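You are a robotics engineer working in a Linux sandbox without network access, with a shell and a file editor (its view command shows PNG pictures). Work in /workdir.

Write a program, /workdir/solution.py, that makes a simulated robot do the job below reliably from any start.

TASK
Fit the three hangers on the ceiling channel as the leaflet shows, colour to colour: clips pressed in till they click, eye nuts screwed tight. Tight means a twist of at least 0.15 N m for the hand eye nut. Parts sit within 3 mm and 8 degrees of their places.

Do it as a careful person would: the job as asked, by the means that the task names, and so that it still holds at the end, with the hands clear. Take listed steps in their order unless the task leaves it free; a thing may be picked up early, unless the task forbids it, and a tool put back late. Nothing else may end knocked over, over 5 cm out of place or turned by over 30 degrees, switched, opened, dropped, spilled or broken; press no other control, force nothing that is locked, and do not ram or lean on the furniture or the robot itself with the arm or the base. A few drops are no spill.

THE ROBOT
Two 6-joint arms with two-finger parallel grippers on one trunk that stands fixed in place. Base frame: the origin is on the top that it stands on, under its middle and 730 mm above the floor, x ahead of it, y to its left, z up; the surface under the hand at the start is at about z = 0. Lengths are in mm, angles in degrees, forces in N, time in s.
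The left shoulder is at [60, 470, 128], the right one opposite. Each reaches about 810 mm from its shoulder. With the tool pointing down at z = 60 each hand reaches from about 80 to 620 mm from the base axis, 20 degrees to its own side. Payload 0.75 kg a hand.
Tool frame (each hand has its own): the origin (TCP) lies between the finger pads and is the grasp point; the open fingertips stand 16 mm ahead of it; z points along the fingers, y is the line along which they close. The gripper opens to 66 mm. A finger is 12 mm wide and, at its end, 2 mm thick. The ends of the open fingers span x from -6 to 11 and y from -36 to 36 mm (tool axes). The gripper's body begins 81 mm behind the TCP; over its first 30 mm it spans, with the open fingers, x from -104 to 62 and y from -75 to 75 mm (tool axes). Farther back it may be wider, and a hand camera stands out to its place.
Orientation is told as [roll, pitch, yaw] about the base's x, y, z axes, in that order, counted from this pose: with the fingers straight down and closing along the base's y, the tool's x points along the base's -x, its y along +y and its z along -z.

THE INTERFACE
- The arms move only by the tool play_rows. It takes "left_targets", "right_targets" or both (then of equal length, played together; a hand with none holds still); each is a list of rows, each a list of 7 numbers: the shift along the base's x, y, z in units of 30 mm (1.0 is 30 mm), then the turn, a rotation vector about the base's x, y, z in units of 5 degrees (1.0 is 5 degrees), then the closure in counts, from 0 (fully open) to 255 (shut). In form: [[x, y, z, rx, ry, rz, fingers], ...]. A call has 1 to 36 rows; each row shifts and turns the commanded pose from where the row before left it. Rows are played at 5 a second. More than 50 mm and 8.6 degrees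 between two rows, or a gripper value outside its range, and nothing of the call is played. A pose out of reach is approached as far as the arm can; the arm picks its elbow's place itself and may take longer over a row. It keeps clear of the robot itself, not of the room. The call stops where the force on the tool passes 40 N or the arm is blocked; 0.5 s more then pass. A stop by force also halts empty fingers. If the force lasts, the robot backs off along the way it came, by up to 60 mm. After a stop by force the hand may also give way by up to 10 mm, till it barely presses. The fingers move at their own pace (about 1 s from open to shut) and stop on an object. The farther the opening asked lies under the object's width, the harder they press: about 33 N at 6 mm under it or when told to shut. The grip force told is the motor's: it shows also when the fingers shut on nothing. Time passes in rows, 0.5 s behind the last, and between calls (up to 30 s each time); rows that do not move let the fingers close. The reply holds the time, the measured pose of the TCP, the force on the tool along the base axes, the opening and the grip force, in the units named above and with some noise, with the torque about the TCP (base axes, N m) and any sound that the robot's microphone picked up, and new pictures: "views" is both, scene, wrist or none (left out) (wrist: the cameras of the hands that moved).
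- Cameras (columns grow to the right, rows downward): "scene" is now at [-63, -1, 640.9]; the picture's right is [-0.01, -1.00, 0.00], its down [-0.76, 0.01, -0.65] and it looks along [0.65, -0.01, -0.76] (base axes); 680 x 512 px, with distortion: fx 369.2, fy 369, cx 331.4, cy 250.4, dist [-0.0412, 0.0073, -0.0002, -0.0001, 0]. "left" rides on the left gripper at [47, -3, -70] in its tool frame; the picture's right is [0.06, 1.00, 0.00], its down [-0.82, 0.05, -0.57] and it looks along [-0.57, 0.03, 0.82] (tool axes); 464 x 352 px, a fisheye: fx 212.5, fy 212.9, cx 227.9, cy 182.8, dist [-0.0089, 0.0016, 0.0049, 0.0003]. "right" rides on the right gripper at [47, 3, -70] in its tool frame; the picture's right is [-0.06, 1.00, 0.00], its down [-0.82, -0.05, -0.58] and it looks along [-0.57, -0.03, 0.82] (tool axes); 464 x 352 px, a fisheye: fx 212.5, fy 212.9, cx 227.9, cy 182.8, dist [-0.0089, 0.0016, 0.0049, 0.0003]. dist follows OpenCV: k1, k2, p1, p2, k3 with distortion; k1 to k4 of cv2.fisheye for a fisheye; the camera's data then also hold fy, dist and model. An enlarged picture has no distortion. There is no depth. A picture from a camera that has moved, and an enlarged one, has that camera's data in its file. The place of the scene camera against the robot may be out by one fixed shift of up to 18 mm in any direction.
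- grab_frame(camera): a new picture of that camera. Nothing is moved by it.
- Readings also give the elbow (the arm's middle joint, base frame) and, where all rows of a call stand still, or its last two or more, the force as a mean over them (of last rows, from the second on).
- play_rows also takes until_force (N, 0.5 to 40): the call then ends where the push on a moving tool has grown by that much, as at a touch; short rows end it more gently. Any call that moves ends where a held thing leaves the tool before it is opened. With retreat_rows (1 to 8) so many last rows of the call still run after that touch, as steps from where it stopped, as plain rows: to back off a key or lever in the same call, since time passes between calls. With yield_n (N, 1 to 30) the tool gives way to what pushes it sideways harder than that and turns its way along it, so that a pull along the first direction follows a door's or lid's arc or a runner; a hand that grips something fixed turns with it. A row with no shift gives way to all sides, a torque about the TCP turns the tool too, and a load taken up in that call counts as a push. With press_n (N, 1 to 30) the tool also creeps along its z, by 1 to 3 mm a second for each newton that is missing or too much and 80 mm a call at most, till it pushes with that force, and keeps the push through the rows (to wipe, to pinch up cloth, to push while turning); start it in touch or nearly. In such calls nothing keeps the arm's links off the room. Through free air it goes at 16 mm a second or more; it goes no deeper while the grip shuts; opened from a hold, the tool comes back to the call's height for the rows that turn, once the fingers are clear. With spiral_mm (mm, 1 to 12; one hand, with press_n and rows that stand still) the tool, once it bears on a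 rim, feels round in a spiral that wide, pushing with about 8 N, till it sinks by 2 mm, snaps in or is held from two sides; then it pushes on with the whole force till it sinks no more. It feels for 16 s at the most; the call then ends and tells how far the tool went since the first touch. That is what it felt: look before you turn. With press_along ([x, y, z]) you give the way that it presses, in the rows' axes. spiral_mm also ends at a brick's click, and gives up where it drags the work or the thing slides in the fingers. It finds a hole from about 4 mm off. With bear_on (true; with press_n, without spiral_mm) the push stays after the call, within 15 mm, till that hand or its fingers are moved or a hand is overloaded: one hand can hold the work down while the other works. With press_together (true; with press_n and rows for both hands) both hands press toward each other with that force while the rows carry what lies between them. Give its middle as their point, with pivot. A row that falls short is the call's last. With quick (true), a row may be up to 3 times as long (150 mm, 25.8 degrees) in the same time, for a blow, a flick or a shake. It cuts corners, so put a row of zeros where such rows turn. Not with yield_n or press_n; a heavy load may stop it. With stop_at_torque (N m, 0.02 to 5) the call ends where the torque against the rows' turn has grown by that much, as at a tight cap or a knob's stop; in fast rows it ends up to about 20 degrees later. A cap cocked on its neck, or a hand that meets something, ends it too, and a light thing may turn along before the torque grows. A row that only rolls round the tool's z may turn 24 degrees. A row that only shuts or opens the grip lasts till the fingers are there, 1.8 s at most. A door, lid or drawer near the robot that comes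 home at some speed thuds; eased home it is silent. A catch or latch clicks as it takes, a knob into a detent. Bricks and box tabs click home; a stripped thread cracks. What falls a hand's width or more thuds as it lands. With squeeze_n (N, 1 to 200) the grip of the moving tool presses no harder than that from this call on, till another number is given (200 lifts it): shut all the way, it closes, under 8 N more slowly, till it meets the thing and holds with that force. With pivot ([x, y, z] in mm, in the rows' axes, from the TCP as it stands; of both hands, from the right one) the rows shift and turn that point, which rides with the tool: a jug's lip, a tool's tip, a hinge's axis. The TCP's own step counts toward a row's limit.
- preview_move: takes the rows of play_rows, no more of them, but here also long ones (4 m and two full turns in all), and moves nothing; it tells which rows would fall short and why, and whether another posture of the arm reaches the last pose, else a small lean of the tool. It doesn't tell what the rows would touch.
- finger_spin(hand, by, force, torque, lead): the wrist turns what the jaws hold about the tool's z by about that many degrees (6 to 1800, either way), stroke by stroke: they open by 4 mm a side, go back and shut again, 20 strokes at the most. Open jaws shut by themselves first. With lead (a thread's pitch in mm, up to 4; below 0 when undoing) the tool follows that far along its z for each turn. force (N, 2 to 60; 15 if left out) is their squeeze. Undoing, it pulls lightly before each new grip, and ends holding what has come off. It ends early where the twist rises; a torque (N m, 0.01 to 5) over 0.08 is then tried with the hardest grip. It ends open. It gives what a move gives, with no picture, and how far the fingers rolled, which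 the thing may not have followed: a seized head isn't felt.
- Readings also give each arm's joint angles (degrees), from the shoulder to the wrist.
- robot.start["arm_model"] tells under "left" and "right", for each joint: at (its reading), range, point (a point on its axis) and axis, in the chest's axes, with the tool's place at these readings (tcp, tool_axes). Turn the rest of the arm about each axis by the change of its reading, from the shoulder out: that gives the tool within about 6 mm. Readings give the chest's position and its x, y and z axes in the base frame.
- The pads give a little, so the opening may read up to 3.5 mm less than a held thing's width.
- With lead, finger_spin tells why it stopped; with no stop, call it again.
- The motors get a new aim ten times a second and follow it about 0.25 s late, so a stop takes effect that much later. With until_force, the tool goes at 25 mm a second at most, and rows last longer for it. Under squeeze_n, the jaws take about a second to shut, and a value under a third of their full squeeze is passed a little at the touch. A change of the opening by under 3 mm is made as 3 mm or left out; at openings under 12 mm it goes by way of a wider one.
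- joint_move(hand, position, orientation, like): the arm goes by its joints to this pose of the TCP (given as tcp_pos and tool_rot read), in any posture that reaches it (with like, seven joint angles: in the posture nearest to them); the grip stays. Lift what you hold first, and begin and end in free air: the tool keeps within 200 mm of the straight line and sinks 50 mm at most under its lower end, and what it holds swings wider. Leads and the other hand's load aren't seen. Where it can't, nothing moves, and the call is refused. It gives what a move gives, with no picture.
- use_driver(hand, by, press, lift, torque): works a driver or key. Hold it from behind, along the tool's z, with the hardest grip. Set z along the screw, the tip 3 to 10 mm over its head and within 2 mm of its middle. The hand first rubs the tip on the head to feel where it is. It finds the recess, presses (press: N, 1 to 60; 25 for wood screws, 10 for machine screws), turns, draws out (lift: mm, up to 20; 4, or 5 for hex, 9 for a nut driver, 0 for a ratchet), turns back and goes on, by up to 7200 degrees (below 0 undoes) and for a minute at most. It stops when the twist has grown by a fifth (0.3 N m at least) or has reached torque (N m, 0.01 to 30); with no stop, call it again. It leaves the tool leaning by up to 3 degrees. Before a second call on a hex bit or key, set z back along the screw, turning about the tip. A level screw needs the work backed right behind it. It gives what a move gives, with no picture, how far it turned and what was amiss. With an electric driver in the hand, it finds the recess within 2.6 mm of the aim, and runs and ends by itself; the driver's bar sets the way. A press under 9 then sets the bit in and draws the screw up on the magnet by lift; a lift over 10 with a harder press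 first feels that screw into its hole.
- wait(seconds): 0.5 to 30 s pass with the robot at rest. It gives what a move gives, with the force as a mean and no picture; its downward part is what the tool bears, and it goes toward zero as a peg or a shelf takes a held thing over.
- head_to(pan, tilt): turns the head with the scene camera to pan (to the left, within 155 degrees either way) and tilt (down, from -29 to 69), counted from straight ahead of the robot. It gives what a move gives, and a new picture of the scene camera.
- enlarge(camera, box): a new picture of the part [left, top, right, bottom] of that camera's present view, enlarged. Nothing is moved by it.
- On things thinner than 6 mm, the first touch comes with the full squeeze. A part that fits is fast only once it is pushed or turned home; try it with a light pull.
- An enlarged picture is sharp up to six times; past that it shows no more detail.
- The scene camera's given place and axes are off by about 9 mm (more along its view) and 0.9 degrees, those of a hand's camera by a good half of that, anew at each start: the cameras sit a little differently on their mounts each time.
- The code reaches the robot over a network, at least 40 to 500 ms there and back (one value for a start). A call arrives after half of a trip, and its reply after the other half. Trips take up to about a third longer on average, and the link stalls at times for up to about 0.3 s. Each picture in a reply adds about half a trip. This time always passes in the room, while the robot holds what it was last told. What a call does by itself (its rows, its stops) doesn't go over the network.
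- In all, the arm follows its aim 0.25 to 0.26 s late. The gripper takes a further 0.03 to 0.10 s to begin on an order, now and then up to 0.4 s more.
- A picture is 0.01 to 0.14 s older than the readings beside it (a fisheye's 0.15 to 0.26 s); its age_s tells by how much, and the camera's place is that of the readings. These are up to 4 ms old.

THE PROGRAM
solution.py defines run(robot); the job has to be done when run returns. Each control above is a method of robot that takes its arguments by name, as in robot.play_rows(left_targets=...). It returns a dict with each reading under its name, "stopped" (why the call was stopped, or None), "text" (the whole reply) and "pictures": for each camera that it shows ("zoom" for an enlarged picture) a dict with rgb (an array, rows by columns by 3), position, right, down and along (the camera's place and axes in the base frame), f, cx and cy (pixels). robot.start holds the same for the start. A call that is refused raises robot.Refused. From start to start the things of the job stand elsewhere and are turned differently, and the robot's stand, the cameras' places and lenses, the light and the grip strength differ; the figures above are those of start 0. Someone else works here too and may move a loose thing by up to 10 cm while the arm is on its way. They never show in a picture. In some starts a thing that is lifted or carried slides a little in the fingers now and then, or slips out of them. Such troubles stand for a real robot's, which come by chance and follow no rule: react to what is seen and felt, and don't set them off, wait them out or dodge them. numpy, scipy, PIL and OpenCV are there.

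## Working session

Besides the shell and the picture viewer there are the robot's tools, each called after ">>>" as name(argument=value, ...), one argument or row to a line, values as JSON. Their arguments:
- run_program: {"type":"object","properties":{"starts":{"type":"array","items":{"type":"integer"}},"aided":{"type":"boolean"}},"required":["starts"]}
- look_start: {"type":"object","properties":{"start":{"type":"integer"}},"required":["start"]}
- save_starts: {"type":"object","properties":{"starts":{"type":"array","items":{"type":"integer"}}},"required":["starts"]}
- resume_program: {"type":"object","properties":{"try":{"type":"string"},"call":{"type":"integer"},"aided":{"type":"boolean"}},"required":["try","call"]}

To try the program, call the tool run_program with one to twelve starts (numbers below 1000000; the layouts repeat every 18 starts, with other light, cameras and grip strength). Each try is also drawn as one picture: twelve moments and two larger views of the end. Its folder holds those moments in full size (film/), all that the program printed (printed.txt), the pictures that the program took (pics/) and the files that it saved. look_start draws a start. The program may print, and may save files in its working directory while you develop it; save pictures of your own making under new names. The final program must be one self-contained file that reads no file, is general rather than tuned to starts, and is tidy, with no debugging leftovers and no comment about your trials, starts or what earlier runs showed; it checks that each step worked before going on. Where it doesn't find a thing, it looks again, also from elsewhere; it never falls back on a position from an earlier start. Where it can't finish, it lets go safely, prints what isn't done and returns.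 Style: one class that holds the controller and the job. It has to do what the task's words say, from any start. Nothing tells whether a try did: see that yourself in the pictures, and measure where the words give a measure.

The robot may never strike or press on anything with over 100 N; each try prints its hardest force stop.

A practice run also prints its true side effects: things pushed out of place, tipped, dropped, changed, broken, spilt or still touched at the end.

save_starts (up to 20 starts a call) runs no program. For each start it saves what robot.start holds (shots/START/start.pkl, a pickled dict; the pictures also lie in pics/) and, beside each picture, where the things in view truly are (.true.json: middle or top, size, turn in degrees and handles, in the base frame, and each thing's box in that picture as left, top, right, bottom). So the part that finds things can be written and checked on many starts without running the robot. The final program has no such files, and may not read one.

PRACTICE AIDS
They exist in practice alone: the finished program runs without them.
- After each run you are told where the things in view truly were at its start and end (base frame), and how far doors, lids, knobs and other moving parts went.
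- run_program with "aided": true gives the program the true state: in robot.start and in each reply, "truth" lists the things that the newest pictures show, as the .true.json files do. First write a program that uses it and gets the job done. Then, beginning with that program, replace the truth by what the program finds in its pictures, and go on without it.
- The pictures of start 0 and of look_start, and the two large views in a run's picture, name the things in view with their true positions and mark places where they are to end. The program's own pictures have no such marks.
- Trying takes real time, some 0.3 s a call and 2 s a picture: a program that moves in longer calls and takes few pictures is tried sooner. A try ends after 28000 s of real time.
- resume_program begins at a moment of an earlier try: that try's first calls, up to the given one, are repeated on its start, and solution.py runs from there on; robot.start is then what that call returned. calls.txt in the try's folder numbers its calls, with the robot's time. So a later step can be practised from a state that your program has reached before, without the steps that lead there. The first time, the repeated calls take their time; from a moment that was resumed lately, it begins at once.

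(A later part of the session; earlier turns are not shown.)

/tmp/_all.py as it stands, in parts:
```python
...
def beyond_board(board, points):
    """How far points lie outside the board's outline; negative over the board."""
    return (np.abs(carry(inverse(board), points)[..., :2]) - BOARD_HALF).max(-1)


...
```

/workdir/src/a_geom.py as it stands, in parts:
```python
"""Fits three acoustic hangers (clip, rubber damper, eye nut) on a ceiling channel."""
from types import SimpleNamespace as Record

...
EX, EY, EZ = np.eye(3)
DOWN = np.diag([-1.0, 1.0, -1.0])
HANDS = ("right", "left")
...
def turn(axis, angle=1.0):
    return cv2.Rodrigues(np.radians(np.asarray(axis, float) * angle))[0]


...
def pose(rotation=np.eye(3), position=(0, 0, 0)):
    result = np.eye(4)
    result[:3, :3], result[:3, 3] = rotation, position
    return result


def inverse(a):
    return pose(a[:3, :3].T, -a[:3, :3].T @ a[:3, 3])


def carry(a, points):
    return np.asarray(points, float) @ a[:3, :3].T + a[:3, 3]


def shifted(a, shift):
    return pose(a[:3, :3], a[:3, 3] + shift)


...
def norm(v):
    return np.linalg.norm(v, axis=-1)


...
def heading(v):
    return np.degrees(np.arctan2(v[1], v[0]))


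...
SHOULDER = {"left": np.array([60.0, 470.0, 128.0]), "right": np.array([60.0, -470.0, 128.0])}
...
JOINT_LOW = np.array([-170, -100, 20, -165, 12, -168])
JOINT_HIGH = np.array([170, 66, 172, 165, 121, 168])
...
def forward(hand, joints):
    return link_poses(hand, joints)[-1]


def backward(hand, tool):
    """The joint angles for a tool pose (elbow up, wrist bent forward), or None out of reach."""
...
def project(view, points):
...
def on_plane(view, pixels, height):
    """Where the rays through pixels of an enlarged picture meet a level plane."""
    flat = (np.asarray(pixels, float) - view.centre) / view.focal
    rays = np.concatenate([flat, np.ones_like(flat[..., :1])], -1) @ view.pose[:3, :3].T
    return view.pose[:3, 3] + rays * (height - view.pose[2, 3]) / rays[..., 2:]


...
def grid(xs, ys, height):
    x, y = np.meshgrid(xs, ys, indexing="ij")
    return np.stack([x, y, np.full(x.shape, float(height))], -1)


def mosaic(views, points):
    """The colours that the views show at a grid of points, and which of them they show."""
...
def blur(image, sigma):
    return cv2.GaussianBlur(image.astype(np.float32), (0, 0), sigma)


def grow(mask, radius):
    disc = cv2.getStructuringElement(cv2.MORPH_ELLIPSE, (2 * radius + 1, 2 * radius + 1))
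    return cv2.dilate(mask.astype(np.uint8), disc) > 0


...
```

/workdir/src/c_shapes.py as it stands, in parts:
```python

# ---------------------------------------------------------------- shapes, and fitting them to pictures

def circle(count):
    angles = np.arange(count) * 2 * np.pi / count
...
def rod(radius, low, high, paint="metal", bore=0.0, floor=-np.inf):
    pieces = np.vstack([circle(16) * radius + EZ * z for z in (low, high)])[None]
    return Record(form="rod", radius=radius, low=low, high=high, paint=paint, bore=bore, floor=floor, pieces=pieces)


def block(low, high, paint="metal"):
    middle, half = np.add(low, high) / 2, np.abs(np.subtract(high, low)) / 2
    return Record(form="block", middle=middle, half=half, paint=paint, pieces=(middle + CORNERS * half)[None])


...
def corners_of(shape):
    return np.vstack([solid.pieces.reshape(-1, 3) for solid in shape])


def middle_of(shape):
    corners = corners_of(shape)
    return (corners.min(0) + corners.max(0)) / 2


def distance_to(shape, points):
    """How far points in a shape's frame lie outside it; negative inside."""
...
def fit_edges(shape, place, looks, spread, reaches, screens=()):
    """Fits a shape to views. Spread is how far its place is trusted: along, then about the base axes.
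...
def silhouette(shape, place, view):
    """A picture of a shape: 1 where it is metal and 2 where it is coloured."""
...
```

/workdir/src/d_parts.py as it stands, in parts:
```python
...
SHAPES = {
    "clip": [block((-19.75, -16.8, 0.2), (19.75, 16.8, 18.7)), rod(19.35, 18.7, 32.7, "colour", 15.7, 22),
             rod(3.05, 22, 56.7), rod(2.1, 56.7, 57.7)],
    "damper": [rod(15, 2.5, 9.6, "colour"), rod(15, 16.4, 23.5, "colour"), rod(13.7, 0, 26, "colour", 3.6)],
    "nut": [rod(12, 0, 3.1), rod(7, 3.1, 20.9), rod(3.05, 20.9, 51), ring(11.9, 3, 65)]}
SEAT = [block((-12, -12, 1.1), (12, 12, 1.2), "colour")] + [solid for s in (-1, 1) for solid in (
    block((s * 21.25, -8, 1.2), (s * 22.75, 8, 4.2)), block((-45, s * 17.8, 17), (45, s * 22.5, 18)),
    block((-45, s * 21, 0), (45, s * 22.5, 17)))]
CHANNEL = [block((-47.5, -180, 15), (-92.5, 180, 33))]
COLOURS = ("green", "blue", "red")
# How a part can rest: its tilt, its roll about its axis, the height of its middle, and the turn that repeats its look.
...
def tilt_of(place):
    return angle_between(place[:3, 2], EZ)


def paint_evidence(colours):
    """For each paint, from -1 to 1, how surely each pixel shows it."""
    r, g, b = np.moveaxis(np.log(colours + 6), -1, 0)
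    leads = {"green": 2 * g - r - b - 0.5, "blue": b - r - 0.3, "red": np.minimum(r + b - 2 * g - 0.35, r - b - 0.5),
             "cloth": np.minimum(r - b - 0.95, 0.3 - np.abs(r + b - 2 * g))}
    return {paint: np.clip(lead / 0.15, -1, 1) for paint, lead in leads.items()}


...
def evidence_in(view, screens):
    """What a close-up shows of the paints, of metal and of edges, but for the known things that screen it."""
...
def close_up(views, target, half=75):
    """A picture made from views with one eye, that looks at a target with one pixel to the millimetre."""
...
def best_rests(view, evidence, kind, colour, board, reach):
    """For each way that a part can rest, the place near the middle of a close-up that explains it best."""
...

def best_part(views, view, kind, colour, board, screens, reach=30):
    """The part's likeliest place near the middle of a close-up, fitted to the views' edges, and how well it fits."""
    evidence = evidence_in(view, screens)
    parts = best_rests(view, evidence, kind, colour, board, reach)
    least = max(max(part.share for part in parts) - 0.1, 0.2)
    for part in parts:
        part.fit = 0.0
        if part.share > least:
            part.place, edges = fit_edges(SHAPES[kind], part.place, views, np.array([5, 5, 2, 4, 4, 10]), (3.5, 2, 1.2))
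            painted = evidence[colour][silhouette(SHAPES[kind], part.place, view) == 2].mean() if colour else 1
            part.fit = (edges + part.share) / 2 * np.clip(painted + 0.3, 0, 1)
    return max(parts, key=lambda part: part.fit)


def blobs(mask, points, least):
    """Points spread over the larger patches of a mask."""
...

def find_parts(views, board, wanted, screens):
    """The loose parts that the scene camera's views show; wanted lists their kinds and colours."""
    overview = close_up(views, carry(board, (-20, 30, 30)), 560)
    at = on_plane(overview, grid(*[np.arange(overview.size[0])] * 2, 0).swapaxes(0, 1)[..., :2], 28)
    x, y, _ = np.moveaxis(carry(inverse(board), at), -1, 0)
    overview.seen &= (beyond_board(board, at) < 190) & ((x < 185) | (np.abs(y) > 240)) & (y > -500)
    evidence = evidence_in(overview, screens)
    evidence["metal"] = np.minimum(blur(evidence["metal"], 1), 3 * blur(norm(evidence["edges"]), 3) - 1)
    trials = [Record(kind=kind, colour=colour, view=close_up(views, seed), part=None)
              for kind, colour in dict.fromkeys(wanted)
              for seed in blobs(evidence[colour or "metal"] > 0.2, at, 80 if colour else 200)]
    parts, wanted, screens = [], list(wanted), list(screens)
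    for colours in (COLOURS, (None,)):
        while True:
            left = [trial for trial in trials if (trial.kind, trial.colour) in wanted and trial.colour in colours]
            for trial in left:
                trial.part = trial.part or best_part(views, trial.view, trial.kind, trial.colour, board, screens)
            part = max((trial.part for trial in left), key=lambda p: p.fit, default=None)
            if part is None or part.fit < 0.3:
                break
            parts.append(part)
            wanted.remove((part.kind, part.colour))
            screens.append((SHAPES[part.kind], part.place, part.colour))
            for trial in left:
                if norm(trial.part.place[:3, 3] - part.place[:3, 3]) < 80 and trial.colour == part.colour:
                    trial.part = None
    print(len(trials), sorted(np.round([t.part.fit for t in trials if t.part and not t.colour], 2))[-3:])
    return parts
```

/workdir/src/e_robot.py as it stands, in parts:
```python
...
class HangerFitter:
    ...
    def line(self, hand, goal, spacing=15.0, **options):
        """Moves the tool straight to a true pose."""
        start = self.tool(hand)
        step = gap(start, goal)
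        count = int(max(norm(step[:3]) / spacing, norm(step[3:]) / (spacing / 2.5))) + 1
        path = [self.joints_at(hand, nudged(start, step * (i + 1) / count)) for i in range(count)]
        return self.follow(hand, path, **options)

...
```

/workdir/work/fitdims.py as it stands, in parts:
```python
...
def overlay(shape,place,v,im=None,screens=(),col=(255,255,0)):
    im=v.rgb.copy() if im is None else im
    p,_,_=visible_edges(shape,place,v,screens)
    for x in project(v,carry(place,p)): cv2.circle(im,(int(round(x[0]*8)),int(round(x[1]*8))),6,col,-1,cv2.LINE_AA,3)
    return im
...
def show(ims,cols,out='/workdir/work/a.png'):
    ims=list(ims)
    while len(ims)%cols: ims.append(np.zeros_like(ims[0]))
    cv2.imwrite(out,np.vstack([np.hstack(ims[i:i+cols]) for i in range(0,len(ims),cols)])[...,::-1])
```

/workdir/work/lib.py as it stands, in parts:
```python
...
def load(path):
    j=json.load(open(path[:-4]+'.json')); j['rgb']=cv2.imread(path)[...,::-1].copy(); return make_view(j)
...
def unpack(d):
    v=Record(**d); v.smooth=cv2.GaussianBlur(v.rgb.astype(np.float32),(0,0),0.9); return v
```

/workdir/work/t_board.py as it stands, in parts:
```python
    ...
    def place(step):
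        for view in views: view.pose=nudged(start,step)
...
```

View /workdir/work/a.png

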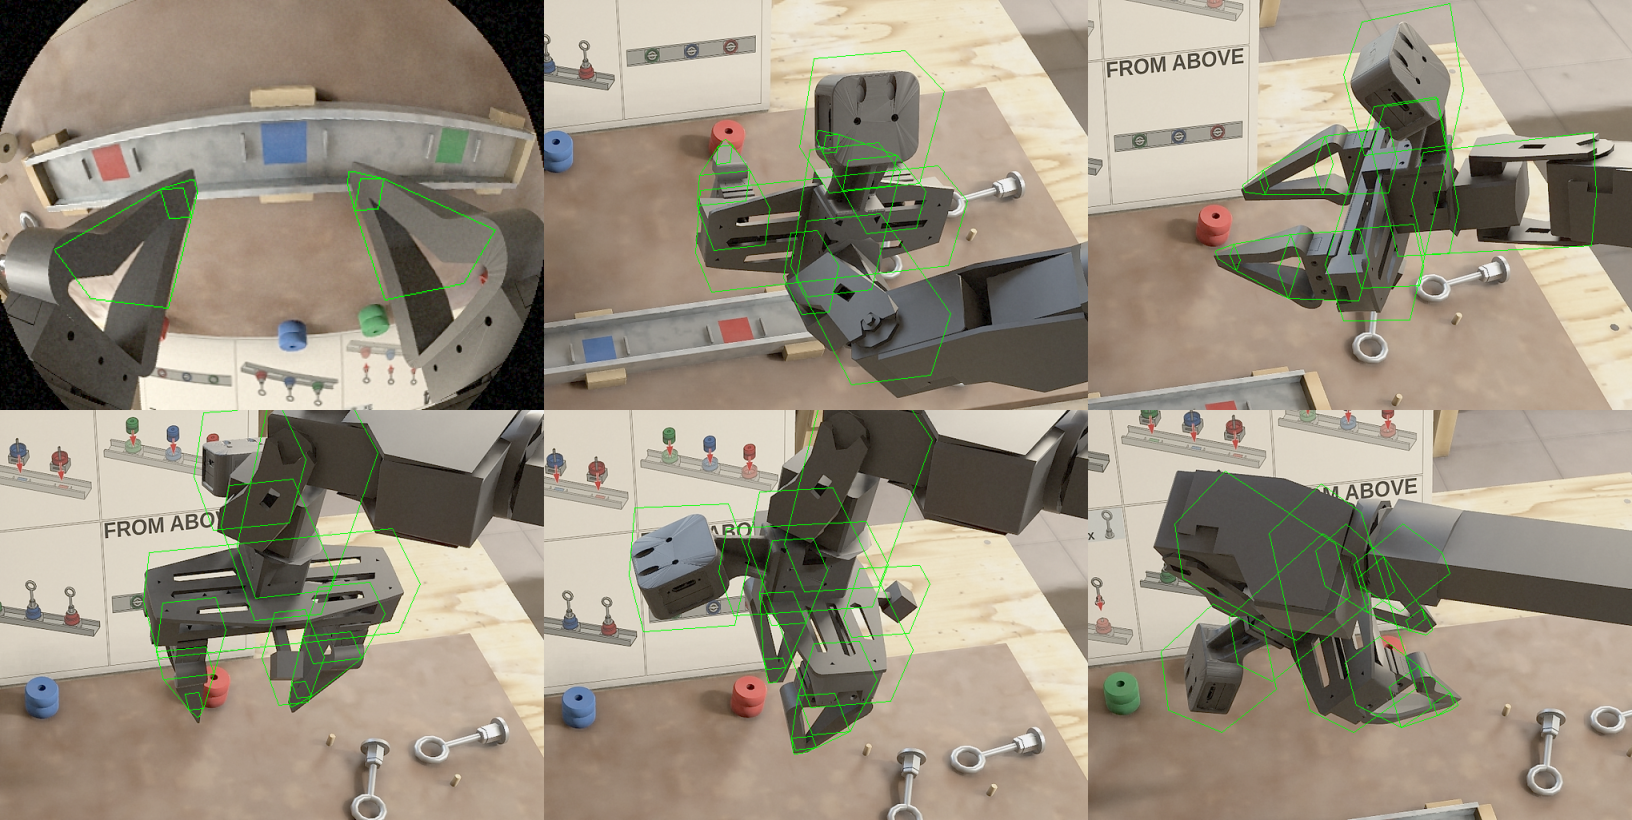

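```bash
cd /workdir; python - <<'E'
s=open('src/c_shapes.py').read()
s=s[s.index("\n\n# ---------------------------------------------------------------- shapes"):]
open('src/c_shapes.py','w').write(s)
s=open('src/d_parts.py').read()
s=s.replace('''CHANNEL = [block((-47.5, -180, 15), (-92.5, 180, 33))]
''','')
s=s.replace('''def best_part(views, view, kind, colour, board, screens, reach=30):
    """The part's likeliest place near the middle of a close-up, fitted to the views' edges, and how well it fits."""
    evidence = evidence_in(view, screens)
    parts = best_rests(view, evidence, kind, colour, board, reach)
''','''def refit(views, part, reaches):
    """Fits a resting part to the views' edges. Only a near camera can tell its height."""
    near = norm(views[0].pose[:3, 3] - part.place[:3, 3]) < 300
    lean = 0.7 if tilt_of(part.place) < 3 else 4
    spread = np.array([5, 5, 4 if near else 0.3, lean, lean, 10])
    part.place, edges = fit_edges(SHAPES[part.kind], part.place, views, spread, reaches + (0.8, 0.5) * bool(near))
    return edges


def best_part(views, view, kind, colour, board, screens):
    """The part's likeliest place near the middle of a close-up, fitted to the views' edges, and how well it fits."""
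    evidence = evidence_in(view, screens)
    parts = best_rests(view, evidence, kind, colour, board, 30)
''')
s=s.replace('''            part.place, edges = fit_edges(SHAPES[kind], part.place, views, np.array([5, 5, 2, 4, 4, 10]), (3.5, 2, 1.2))
''','''            edges = part.edges = refit(views, part, (3.5, 2, 1.2))
''')
s=s.replace("        part.fit = 0.0\n","        part.fit = part.edges = 0.0\n")
a=s.index("def find_parts(")
s=s[:a]+'''def overview_of(views, board, screens):
    """The evidence over the whole place of work, and where each of its pixels lies at a part's height."""
    overview = close_up(views, carry(board, (-20, 30, 30)), 600)
    at = on_plane(overview, grid(*[np.arange(overview.size[0])] * 2, 0).swapaxes(0, 1)[..., :2], 28)
    x, y, _ = np.moveaxis(carry(inverse(board), at), -1, 0)
    overview.seen &= (beyond_board(board, at) < 220) & ((x < 185) | (np.abs(y) > 240)) & (y > -510)
    return overview, evidence_in(overview, screens), at


def find_parts(views, board, wanted, screens):
    """The loose parts that the scene camera's views show; wanted lists their kinds and colours."""
    _, evidence, at = overview_of(views, board, screens)
    evidence["metal"] = np.minimum(blur(evidence["metal"], 1), 3 * blur(norm(evidence["edges"]), 3) - 1)
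    trials = [Record(kind=kind, colour=colour, view=close_up(views, seed), part=None)
              for kind, colour in dict.fromkeys(wanted)
              for seed in blobs(evidence[colour or "metal"] > 0.2, at, 120 if colour else 200)]
    parts, wanted, screens = [], list(wanted), list(screens)
    for colours in (COLOURS, (None,)):
        while True:
            left = [trial for trial in trials if (trial.kind, trial.colour) in wanted and trial.colour in colours]
            for trial in left:
                trial.part = trial.part or best_part(views, trial.view, trial.kind, trial.colour, board, screens)
            part = max((trial.part for trial in left), key=lambda p: p.fit, default=None)
            if part is None or part.fit < 0.32:
                break
            parts.append(part)
            wanted.remove((part.kind, part.colour))
            screens.append((SHAPES[part.kind], part.place, part.colour))
            for trial in left:
                if norm(trial.part.place[:3, 3] - part.place[:3, 3]) < 80 and trial.colour == part.colour:
                    trial.part = None
    return parts


def find_seats(views, board):
    """The seat in the channel at each coloured mark that shows."""
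    points = carry(board, grid(np.arange(-95, -45), np.arange(-175, 175), BOARD_TOP + 1.2))
    evidence, seats = paint_evidence(mosaic(views, points)[0]), {}
    for colour in COLOURS:
        patch = np.clip(evidence[colour], 0, 1)
        score = 2 * cv2.boxFilter(patch, -1, (24, 24), normalize=False) - cv2.boxFilter(patch, -1, (36, 36), normalize=False)
        at = np.unravel_index(blur(score, 2).argmax(), score.shape)
        if score[at] > 150:
            guess = pose(board[:3, :3] @ turn(EZ, 90), points[at] - 1.2 * EZ)
            seats[colour] = fit_edges(SEAT, guess, views, np.array([4, 4, 0.05, 0.05, 0.05, 0.2]), (3, 2, 1.2))[0]
    return seats


def find_clutter(views, board, screens):
    """The pegs on the board and the cloth beside it, as shapes with their places."""
    overview, evidence, at = overview_of(views, board, screens)
    light = np.log(overview.smooth + 12)
    yellow = blur((light - np.log(cv2.medianBlur(overview.smooth.astype(np.uint8), 21) + 12.0)) @ [0, 1.3, -1], 1.2)
    free = (beyond_board(board, at) < -28) & (norm(evidence["edges"]) > 0)
    _, _, stats, middles = cv2.connectedComponentsWithStats(((yellow > 0.085) & free).astype(np.uint8))
    things = [([rod(4, -7, 7)], pose(position=on_plane(overview, middle, BOARD_TOP + 7)))
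              for middle, (*_, width, height, area) in zip(middles, stats) if area > 12 and max(width, height) < 20]
    cloth = cv2.erode((evidence["cloth"] > 0).astype(np.uint8), np.ones((7, 7))) > 0
    for cell in np.unique(np.round(at[cloth & (beyond_board(board, at) > 0)][:, :2] / 40), axis=0):
        things.append(([block((-20, -20, 0), (20, 20, 40))], pose(position=np.r_[40 * cell, 0])))
    return things
'''
open('src/d_parts.py','w').write(s)
E
cat > src/d_room.py <<'E'


# ---------------------------------------------------------------- keeping clear of things

FULL_OPENING = 66.0
FINGER = ((16, 3, 2), (2, 7, 10), (-36, 12, 36), (-75, 17, 36))  # at each z: half its width, and its thickness
GRIPPER = [block((-24, -75, -111), (24, 75, -72)), block((-112, -25, -138), (-60, 25, -92)),
           block((-60, -20, -125), (24, 20, -95)), block((24, -9, -100), (60, 9, -62)),
           block((-25, -25, -225), (25, 25, -111))]
# These are given in the board's frame.
BOARD = [block(np.r_[-BOARD_HALF, 0], np.r_[BOARD_HALF, BOARD_TOP])]
CHANNEL = [block((-92.5, -180, 15), (-47.5, 180, 33))]
CHOCKS = [block((-92.5, -191, 15), (-47.5, 191, 30))] + [block((-102, y - 15, 15), (-38, y + 15, 27)) for y in (-150, 0, 150)]
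LEAFLET, LEAFLET_FOOT = [block((0, -265, 0), (200, 265, 290))], pose(turn(EY, 19), (164, 0, 0))


def finger_pieces(opening):
    return [np.array([(x * half, side * (opening / 2 + y * thick), z) for x in (-1, 1) for y in (0, 1) for z, half, thick in cuts])
            for side in (-1, 1) for cuts in zip(FINGER, FINGER[1:])]


def skin(piece, spacing):
    """Points over the faces of a piece with eight corners."""
    corners = piece.reshape(2, 2, 2, 3)
    shares = [np.linspace(0, 1, int(norm(np.diff(corners, axis=i)).max() / spacing) + 2) for i in range(3)]
    points = np.einsum("ia,jb,kc,abcd->ijkd", *[np.c_[1 - share, share] for share in shares], corners)
    inner = np.zeros(points.shape[:3], bool)
    inner[1:-1, 1:-1, 1:-1] = True
    return points[~inner]


@lru_cache(maxsize=None)
def hand_points(opening):
    """Points over the gripper, and the room that each of them needs."""
    points = np.vstack([skin(piece, 5 if piece[:, 2].min() > -40 else 10) for piece in finger_pieces(opening)]
                       + [skin(solid.pieces[0], 14) for solid in GRIPPER])
    return points, np.clip(0.06 * (16 - points[:, 2]), 0, 8)


def finger_mask(view, tool, opening):
    mask = np.zeros(view.size[::-1], np.uint8)
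    for piece in finger_pieces(opening):
        pixels = np.clip(project(view, carry(tool, skin(piece, 10))), -5000, 5000)
        cv2.fillConvexPoly(mask, cv2.convexHull(pixels.astype(np.int32)), 255)
    return grow(mask, int(view.focal[0] / 60)).astype(np.uint8)


def obstacle(shape, place, room=2.0):
    corners = carry(place, corners_of(shape))
    return Record(shape=shape, into=inverse(place), room=room, low=corners.min(0), high=corners.max(0))


def clearance(obstacles, points, needs=0.0, most=30.0):
    """By how much points keep farther from the table and the obstacles than they need."""
    needs = np.broadcast_to(needs, len(points))
    least = min(most, (points[:, 2] - needs).min() - 0.8)
    low, high = (points - needs[:, None]).min(0), (points + needs[:, None]).max(0)
    for each in obstacles:
        reach = max(least, 0) + each.room
        if (each.low < high + reach).all() and (each.high > low - reach).all():
            near = (np.maximum(each.low - points, points - each.high).max(1) < needs + reach).nonzero()[0]
            if len(near):
                distances = distance_to(each.shape, carry(each.into, points[near])) - needs[near]
                least = min(least, distances.min() - each.room)
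    return least


def hand_clearance(obstacles, tool, opening):
    points, needs = hand_points(int(opening))
    return clearance(obstacles, carry(tool, points), needs)


def raised(hand, joints, height, pull):
    """The joint angles with the wrist lifted and drawn in, and the tool turned as little as may be."""
    tool = shifted(forward(hand, joints), height * EZ)
    while True:
        found = backward(hand, shifted(tool, turn(EZ, joints[0]) @ EX * -pull))
        if found is not None and found[2] > JOINT_LOW[2] + 8:
            found[[3, 5]] = joints[[3, 5]]
            return np.clip(found, JOINT_LOW, JOINT_HIGH)
        pull += 15
        if pull > 400:
            return joints


# ---------------------------------------------------------------- ways to hold the parts

def hold(spin, lean, height, depth, width, gap=9):
    """A grasp in a part's frame. The jaws close across its axis, and the tool leans on it about that line.

    The tool's z crosses the axis at the height, by depth ahead of the TCP. The fingers come in with a gap a side."""
    rotation = turn(EZ, spin) @ turn(EY, -lean) @ DOWN
    return Record(tool=pose(rotation, height * EZ - depth * rotation[:, 2]), width=width, opening=width + 2 * gap, lean=lean)


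def fitting_holds(part):
    """The grasps from above in which a standing part can be fitted."""
    if part.kind == "clip":
        return [hold(spin, 0, 18, 6, 40, gap) for gap in (9, 5) for spin in (90, 270)]
    if part.kind == "damper":
        return [hold(spin, 0, 20, 9, 30, gap) for gap in (10, 5) for spin in range(0, 360, 20)]
    return [hold(spin, 0, 65, 2, 6, 12) for spin in (0, 180)]


def moving_holds(part):
    """The grasps in which a part can be stood up or carried elsewhere."""
    standing = tilt_of(part.place) < 30
    up = part.place[2, :3]
    level = heading(-up)
    if part.kind == "clip":
        leans = (0, 20, -20, 40) if standing else (45, 51, 39, 66, 81, 96)
        return [hold(spin, lean, 18 if standing else 15, 6, 40 if spin % 180 else 38, gap)
                for gap in (9, 5) for lean in leans for spin in (0, 90, 180, 270)
                if standing or abs((turn(EZ, spin) @ EY) @ up) < 0.65]
    if part.kind == "damper":
        leans, spins = ((0, 25), range(0, 360, 30)) if standing else ((45, 52, 75, 90), (level, level + 180))
        return [hold(spin, lean, 18 if standing else 15, 7, 30, gap) for gap in (10, 5) for lean in leans for spin in spins]
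    if standing:
        return [hold(spin, lean, 65, 2, 6, 12) for lean in (0, 25, -25) for spin in (0, 180)]
    return [hold(spin + roll, lean, height, depth, 6, gap)
            for gap in (10, 5) for roll in (0, 15, -15) for lean in (63, 58, 68, 80, 97, 112) for height in (37, 32, 42)
            for spin in (level, level + 180) for depth in (7, 9, 10.5, 11.5)]
E
sed -i 's/^from types import SimpleNamespace as Record/from functools import lru_cache\nfrom types import SimpleNamespace as Record/' src/a_geom.py
cat > work/t_find.py <<'E'
from fitdims import *
ims=[]
for f in sys.argv[1:]:
    D=pickle.load(open(f,'rb')); V=[unpack(v) for v in D['tiles']]; B=D['board']; t0=time.time()
    S=find_seats(V,B)
    screens=[(CHANNEL+CHOCKS,B,None)]+[(SEAT[:1],p,c) for c,p in S.items()]+[([rod(105,0,150)],pose(position=SHOULDER[h]*[1,1,0]),None) for h in HANDS]
    P=find_parts(V,B,[(k,c) for k in ('clip','damper') for c in COLOURS]+[('nut',None)]*3,screens)
    C=find_clutter(V,B,screens+[(SHAPES[p.kind],p.place,p.colour) for p in P])
    T=[t for t in D['truth']]
    ov=close_up(V,carry(B,(-20,0,30)),560); ov.rgb=ov.smooth.astype(np.uint8); im=ov.rgb.copy(); out=[]
    for sh,pl in C+[(CHOCKS,B),(LEAFLET,B@LEAFLET_FOOT)]: 
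        for c in cv2.findContours(silhouette(sh,pl,ov),0,1)[0]: cv2.polylines(im,[c],True,(0,255,0))
    for p in P:
        pl=p.place
        overlay(SHAPES[p.kind],pl,ov,im)
        m=carry(pl,middle_of(SHAPES[p.kind])); tt=min(T,key=lambda t:norm(t['centre']-m))
        out.append((p,m,np.array(tt['centre']),tilt_of(pl),tt))
    bt=np.array([347.5,-93 if 'start11' not in f else -43,0])
    out=[(p,carry(inverse(B),m)-(c-bt),tl,tt) for p,m,c,tl,tt in out]
    print(f,len(P),'time %.1f'%(time.time()-t0),np.array([p.fit for p in P]),[carry(inverse(B),p[:3,3])[:2].round(1).tolist() for p in S.values()])
    print('   pegs',[carry(inverse(B),p[:3,3])[:2].round().tolist() for s,p in C if s[0].form=='rod'])
    for p,d,tl,tt in out:
        if norm(d)>3 or abs(tl-tt['tilt'])>6 or p.kind not in tt['name']: print('  ',p.kind,p.colour,'%.2f fit %.2f'%(p.share,p.fit),d,round(tl),tt['tilt'],tt['name'])
    ims.append(cv2.resize(im[320:800],None,fx=.7,fy=.7,interpolation=cv2.INTER_AREA))
show(ims[:4],2)
E
cd work; python t_find.py ../runs/012_start[0-578]/tiles.pkl 2>&1
```

```text
../runs/012_start0/tiles.pkl 9 time 23.2 [0.76 0.75 0.73 0.69 0.64 0.64 0.63 0.54 0.5 ] [[-64.9, 109.6], [-70.0, -0.6], [-65.0, -110.7]]
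   pegs [[51.0, -242.0], [-9.0, -332.0], [-79.0, -253.0]]
../runs/012_start1/tiles.pkl 9 time 24.5 [0.72 0.7  0.64 0.64 0.6  0.57 0.56 0.56 0.55] [[-64.8, 109.7], [-64.8, -0.7], [-64.6, -111.0]]
   pegs [[118.0, -109.0], [-8.0, -333.0], [-78.0, -252.0]]
../runs/012_start2/tiles.pkl 9 time 23.7 [0.73 0.7  0.67 0.66 0.63 0.63 0.59 0.56 0.54] [[-65.0, 109.5], [-65.1, -0.8], [-64.8, -110.9]]
   pegs [[50.0, -241.0], [-8.0, -333.0], [-79.0, -252.0]]
../runs/012_start3/tiles.pkl 9 time 22.5 [0.71 0.71 0.71 0.7  0.65 0.6  0.63 0.62 0.53] [[-64.8, 110.0], [-64.8, -0.3], [-64.7, -110.6]]
   pegs [[23.0, -121.0], [-9.0, -332.0], [12.0, -141.0], [-80.0, -251.0]]
../runs/012_start4/tiles.pkl 9 time 20.5 [0.73 0.7  0.68 0.66 0.62 0.57 0.61 0.55 0.54] [[-64.9, 109.8], [-64.9, -0.5], [-64.8, -110.7]]
   pegs [[51.0, -242.0], [-9.0, -60.0], [-80.0, -252.0]]
   nut None 0.49 fit 0.61 [ 3.37 -4.93 -9.08] 110 111 hand eye nut
../runs/012_start5/tiles.pkl 9 time 18.4 [0.73 0.69 0.69 0.64 0.59 0.58 0.58 0.58 0.55] [[-64.8, 109.8], [-64.8, -0.6], [-64.7, -110.7]]
   pegs [[108.0, -66.0], [51.0, -242.0], [-9.0, -332.0], [-79.0, -252.0]]
   clip green 0.61 fit 0.58 [  5.14   3.87 -14.8 ] 82 81 hanger clip
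../runs/012_start7/tiles.pkl 9 time 23.4 [0.75 0.7  0.69 0.66 0.65 0.5  0.64 0.56 0.41] [[-64.8, 109.9], [-64.8, -0.4], [-64.7, -110.7]]
   pegs [[52.0, -242.0], [-9.0, -331.0], [7.0, 197.0], [-79.0, -251.0]]
../runs/012_start8/tiles.pkl 9 time 22.3 [0.72 0.7  0.67 0.64 0.64 0.63 0.58 0.56 0.42] [[-64.9, 109.9], [-64.9, -0.3], [-64.7, -110.6]]
   pegs [[51.0, -242.0], [-8.0, -333.0], [74.0, 357.0], [76.0, 392.0], [-101.0, -170.0]]
   damper blue 0.81 fit 0.63 [-1.62  0.18  2.03] 87 0 rubber damper
   nut None 0.36 fit 0.42 [ 0.61 -0.47 -4.05] 94 92 hand eye nut
```

```bash
cd /workdir; wc -l src/*.py work/lib.py; cat work/lib.py; cat src/a_geom.py
```

```text
  211 src/a_geom.py
  190 src/b_board.py
  160 src/c_shapes.py
  199 src/d_parts.py
  122 src/d_room.py
  209 src/e_robot.py
   10 work/lib.py
 1101 total
import glob, pickle, json, time
_src=''.join(open(f).read() for f in sorted(glob.glob('/workdir/src/*.py')))
open('/tmp/_all.py','w').write(_src)
exec(compile(_src,'/tmp/_all.py','exec'))
np.set_printoptions(precision=2,suppress=True,linewidth=220)
def load(path):
    j=json.load(open(path[:-4]+'.json')); j['rgb']=cv2.imread(path)[...,::-1].copy(); return make_view(j)
def pack(v): return dict(vars(v),smooth=None)
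def unpack(d):
    v=Record(**d); v.smooth=cv2.GaussianBlur(v.rgb.astype(np.float32),(0,0),0.9); return v
"""Fits three acoustic hangers (clip, rubber damper, eye nut) on a ceiling channel."""
from functools import lru_cache
from types import SimpleNamespace as Record

import cv2
import numpy as np
from scipy.optimize import least_squares
from scipy.spatial.transform import Rotation

# Lengths are in mm and angles in degrees. A pose is a 4 x 4 matrix in the base frame.
EX, EY, EZ = np.eye(3)
DOWN = np.diag([-1.0, 1.0, -1.0])
HANDS = ("right", "left")


# ---------------------------------------------------------------- poses

def turn(axis, angle=1.0):
    return cv2.Rodrigues(np.radians(np.asarray(axis, float) * angle))[0]


def turn_vector(matrix):
    return np.degrees(Rotation.from_matrix(matrix).as_rotvec())


def pose(rotation=np.eye(3), position=(0, 0, 0)):
    result = np.eye(4)
    result[:3, :3], result[:3, 3] = rotation, position
    return result


def inverse(a):
    return pose(a[:3, :3].T, -a[:3, :3].T @ a[:3, 3])


def carry(a, points):
    return np.asarray(points, float) @ a[:3, :3].T + a[:3, 3]


def shifted(a, shift):
    return pose(a[:3, :3], a[:3, 3] + shift)


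def nudged(a, step):
    """The pose shifted by step[:3] and turned about its own origin by step[3:]."""
    return pose(turn(step[3:]) @ a[:3, :3], a[:3, 3] + step[:3])


def gap(a, b):
    """The step that nudges a to b."""
    return np.r_[b[:3, 3] - a[:3, 3], turn_vector(b[:3, :3] @ a[:3, :3].T)]


def norm(v):
    return np.linalg.norm(v, axis=-1)


def unit(v):
    return v / (norm(v)[..., None] + 1e-12)


def angle_between(a, b):
    return np.degrees(np.arccos(np.clip(unit(a) @ unit(b), -1, 1)))


def swing(a, b):
    """The shortest rotation that takes direction a to direction b."""
    return turn(unit(np.cross(a, b)), angle_between(a, b))


def heading(v):
    return np.degrees(np.arctan2(v[1], v[0]))


def wrap(angle, period=360.0):
    return (angle + period / 2) % period - period / 2


def pointing_down(position, yaw=0.0):
    return pose(turn(EZ, yaw) @ DOWN, position)


# ---------------------------------------------------------------- the arms

SHOULDER = {"left": np.array([60.0, 470.0, 128.0]), "right": np.array([60.0, -470.0, 128.0])}
AXES = np.array([EZ, EY, EY, EZ, EY, EZ])
LINKS = np.array([[0, 0, 0], [59.55, 0, 300], [0, 0, 200], [0, 0, 100], [0, 0, 104.7], [0, 0, 95]], float)
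JOINT_LOW = np.array([-170, -100, 20, -165, 12, -168])
JOINT_HIGH = np.array([170, 66, 172, 165, 121, 168])
LINK_MASSES = ((1, (0, 0, 200), 0.8), (2, (0, 0, 100), 0.33), (3, (0, 0, 80), 0.41),
               (4, (0, 0, 60), 0.12), (5, (-15, 0, -20), 0.7))


def link_poses(hand, joints):
    """The poses of the six links and of the tool."""
    rotation, position, poses = np.eye(3), SHOULDER[hand], []
    for axis, link, angle in zip(AXES, LINKS, joints):
        rotation = rotation @ turn(axis, angle)
        poses.append(pose(rotation, position))
        position = position + rotation @ link
    return poses + [pose(rotation, position)]


def forward(hand, joints):
    return link_poses(hand, joints)[-1]


def backward(hand, tool):
    """The joint angles for a tool pose (elbow up, wrist bent forward), or None out of reach."""
    wrist = tool[:3, 3] - (LINKS[4, 2] + LINKS[5, 2]) * tool[:3, 2] - SHOULDER[hand]
    upper, lower = norm(LINKS[1]), LINKS[2, 2] + LINKS[3, 2]
    crook = np.arctan2(LINKS[1, 0], LINKS[1, 2])
    cosine = (wrist @ wrist - upper ** 2 - lower ** 2) / (2 * upper * lower)
    if abs(cosine) > 1:
        return None
    bend = np.arccos(cosine)
    lift = np.arctan2(norm(wrist[:2]), wrist[2]) - np.arctan2(lower * np.sin(bend), upper + lower * cosine)
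    arm = np.degrees([np.arctan2(wrist[1], wrist[0]), lift - crook, bend + crook])
    m = (turn(EZ, arm[0]) @ turn(EY, arm[1] + arm[2])).T @ tool[:3, :3]
    return np.r_[arm, np.degrees([np.arctan2(m[1, 2], m[0, 2]), np.arccos(np.clip(m[2, 2], -1, 1)),
                                  np.arctan2(m[2, 1], -m[2, 0])])]


def gravity_torques(hand, joints):
    links, torques = link_poses(hand, joints), np.zeros(6)
    for link, centre, mass in LINK_MASSES:
        at = carry(links[link], centre)
        for i in range(link + 1):
            arm, axis = at - links[i][:3, 3], links[i][:3, :3] @ AXES[i]
            torques[i] += (axis[1] * arm[0] - axis[0] * arm[1]) * mass * 9.81e-3
    return torques


# ---------------------------------------------------------------- pictures

def make_view(picture):
    u, _, vt = np.linalg.svd(np.array([picture["right"], picture["down"], picture["along"]]).T)
    told = pose(u @ vt, picture["position"])
    rgb = np.ascontiguousarray(picture["rgb"])
    return Record(rgb=rgb, told=told, pose=told, size=np.array(rgb.shape[1::-1]), model=picture.get("model"),
                  focal=np.array([picture["f"], picture.get("fy", picture["f"])]),
                  centre=np.array([picture["cx"], picture["cy"]]), dist=picture.get("dist"),
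                  smooth=cv2.GaussianBlur(rgb.astype(np.float32), (0, 0), 0.9), hidden=None)


def project(view, points):
    local = (np.asarray(points, float) - view.pose[:3, 3]) @ view.pose[:3, :3]
    flat, depth, k = local[..., :2], local[..., 2:], view.dist
    if view.model == "fisheye":
        radius = norm(flat)[..., None] + 1e-9
        angle = np.arctan2(radius, depth)
        flat = flat / radius * angle * np.polyval([k[3], k[2], k[1], k[0], 1], angle ** 2)
    else:
        flat = flat / np.maximum(depth, 1e-3)
        if view.model:
            flat = flat * np.polyval([k[1], k[0], 1], norm(flat)[..., None] ** 2)
    return flat * view.focal + view.centre


def on_plane(view, pixels, height):
    """Where the rays through pixels of an enlarged picture meet a level plane."""
    flat = (np.asarray(pixels, float) - view.centre) / view.focal
    rays = np.concatenate([flat, np.ones_like(flat[..., :1])], -1) @ view.pose[:3, :3].T
    return view.pose[:3, 3] + rays * (height - view.pose[2, 3]) / rays[..., 2:]


def border_distance(view, pixels):
    return np.minimum(pixels, view.size - 1 - pixels).min(-1)


def sample(image, pixels):
    pixels = np.clip(pixels, -1e4, 1e4).astype(np.float32)
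    if pixels.ndim == 2:
        return sample(image, pixels[None])[0]
    return cv2.remap(image, pixels[..., 0], pixels[..., 1], cv2.INTER_LINEAR, borderMode=cv2.BORDER_REPLICATE)


def grid(xs, ys, height):
    x, y = np.meshgrid(xs, ys, indexing="ij")
    return np.stack([x, y, np.full(x.shape, float(height))], -1)


def mosaic(views, points):
    """The colours that the views show at a grid of points, and which of them they show."""
    colours, best = np.zeros(points.shape[:2] + (3,), np.float32), np.zeros(points.shape[:2])
    for view in views:
        pixels = project(view, points)
        inside = border_distance(view, pixels)
        colours[inside > best] = sample(view.smooth, pixels)[inside > best]
        best = np.maximum(best, inside)
    return colours, best > 1


def blur(image, sigma):
    return cv2.GaussianBlur(image.astype(np.float32), (0, 0), sigma)


def grow(mask, radius):
    disc = cv2.getStructuringElement(cv2.MORPH_ELLIPSE, (2 * radius + 1, 2 * radius + 1))
    return cv2.dilate(mask.astype(np.uint8), disc) > 0


def grain(colours, valid, fine, coarse):
    """The surface's texture, free of its lighting."""
    light = np.log(colours.mean(-1) + 6) * valid
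    fine, coarse = (blur(light, s) / (blur(valid, s) + 1e-4) for s in (fine, coarse))
    return ((fine - coarse) * valid).astype(np.float32)


def peak_offset(before, at, after):
    return np.clip(0.5 * (before - after) / (before - 2 * at + after - 1e-9), -0.5, 0.5)
```

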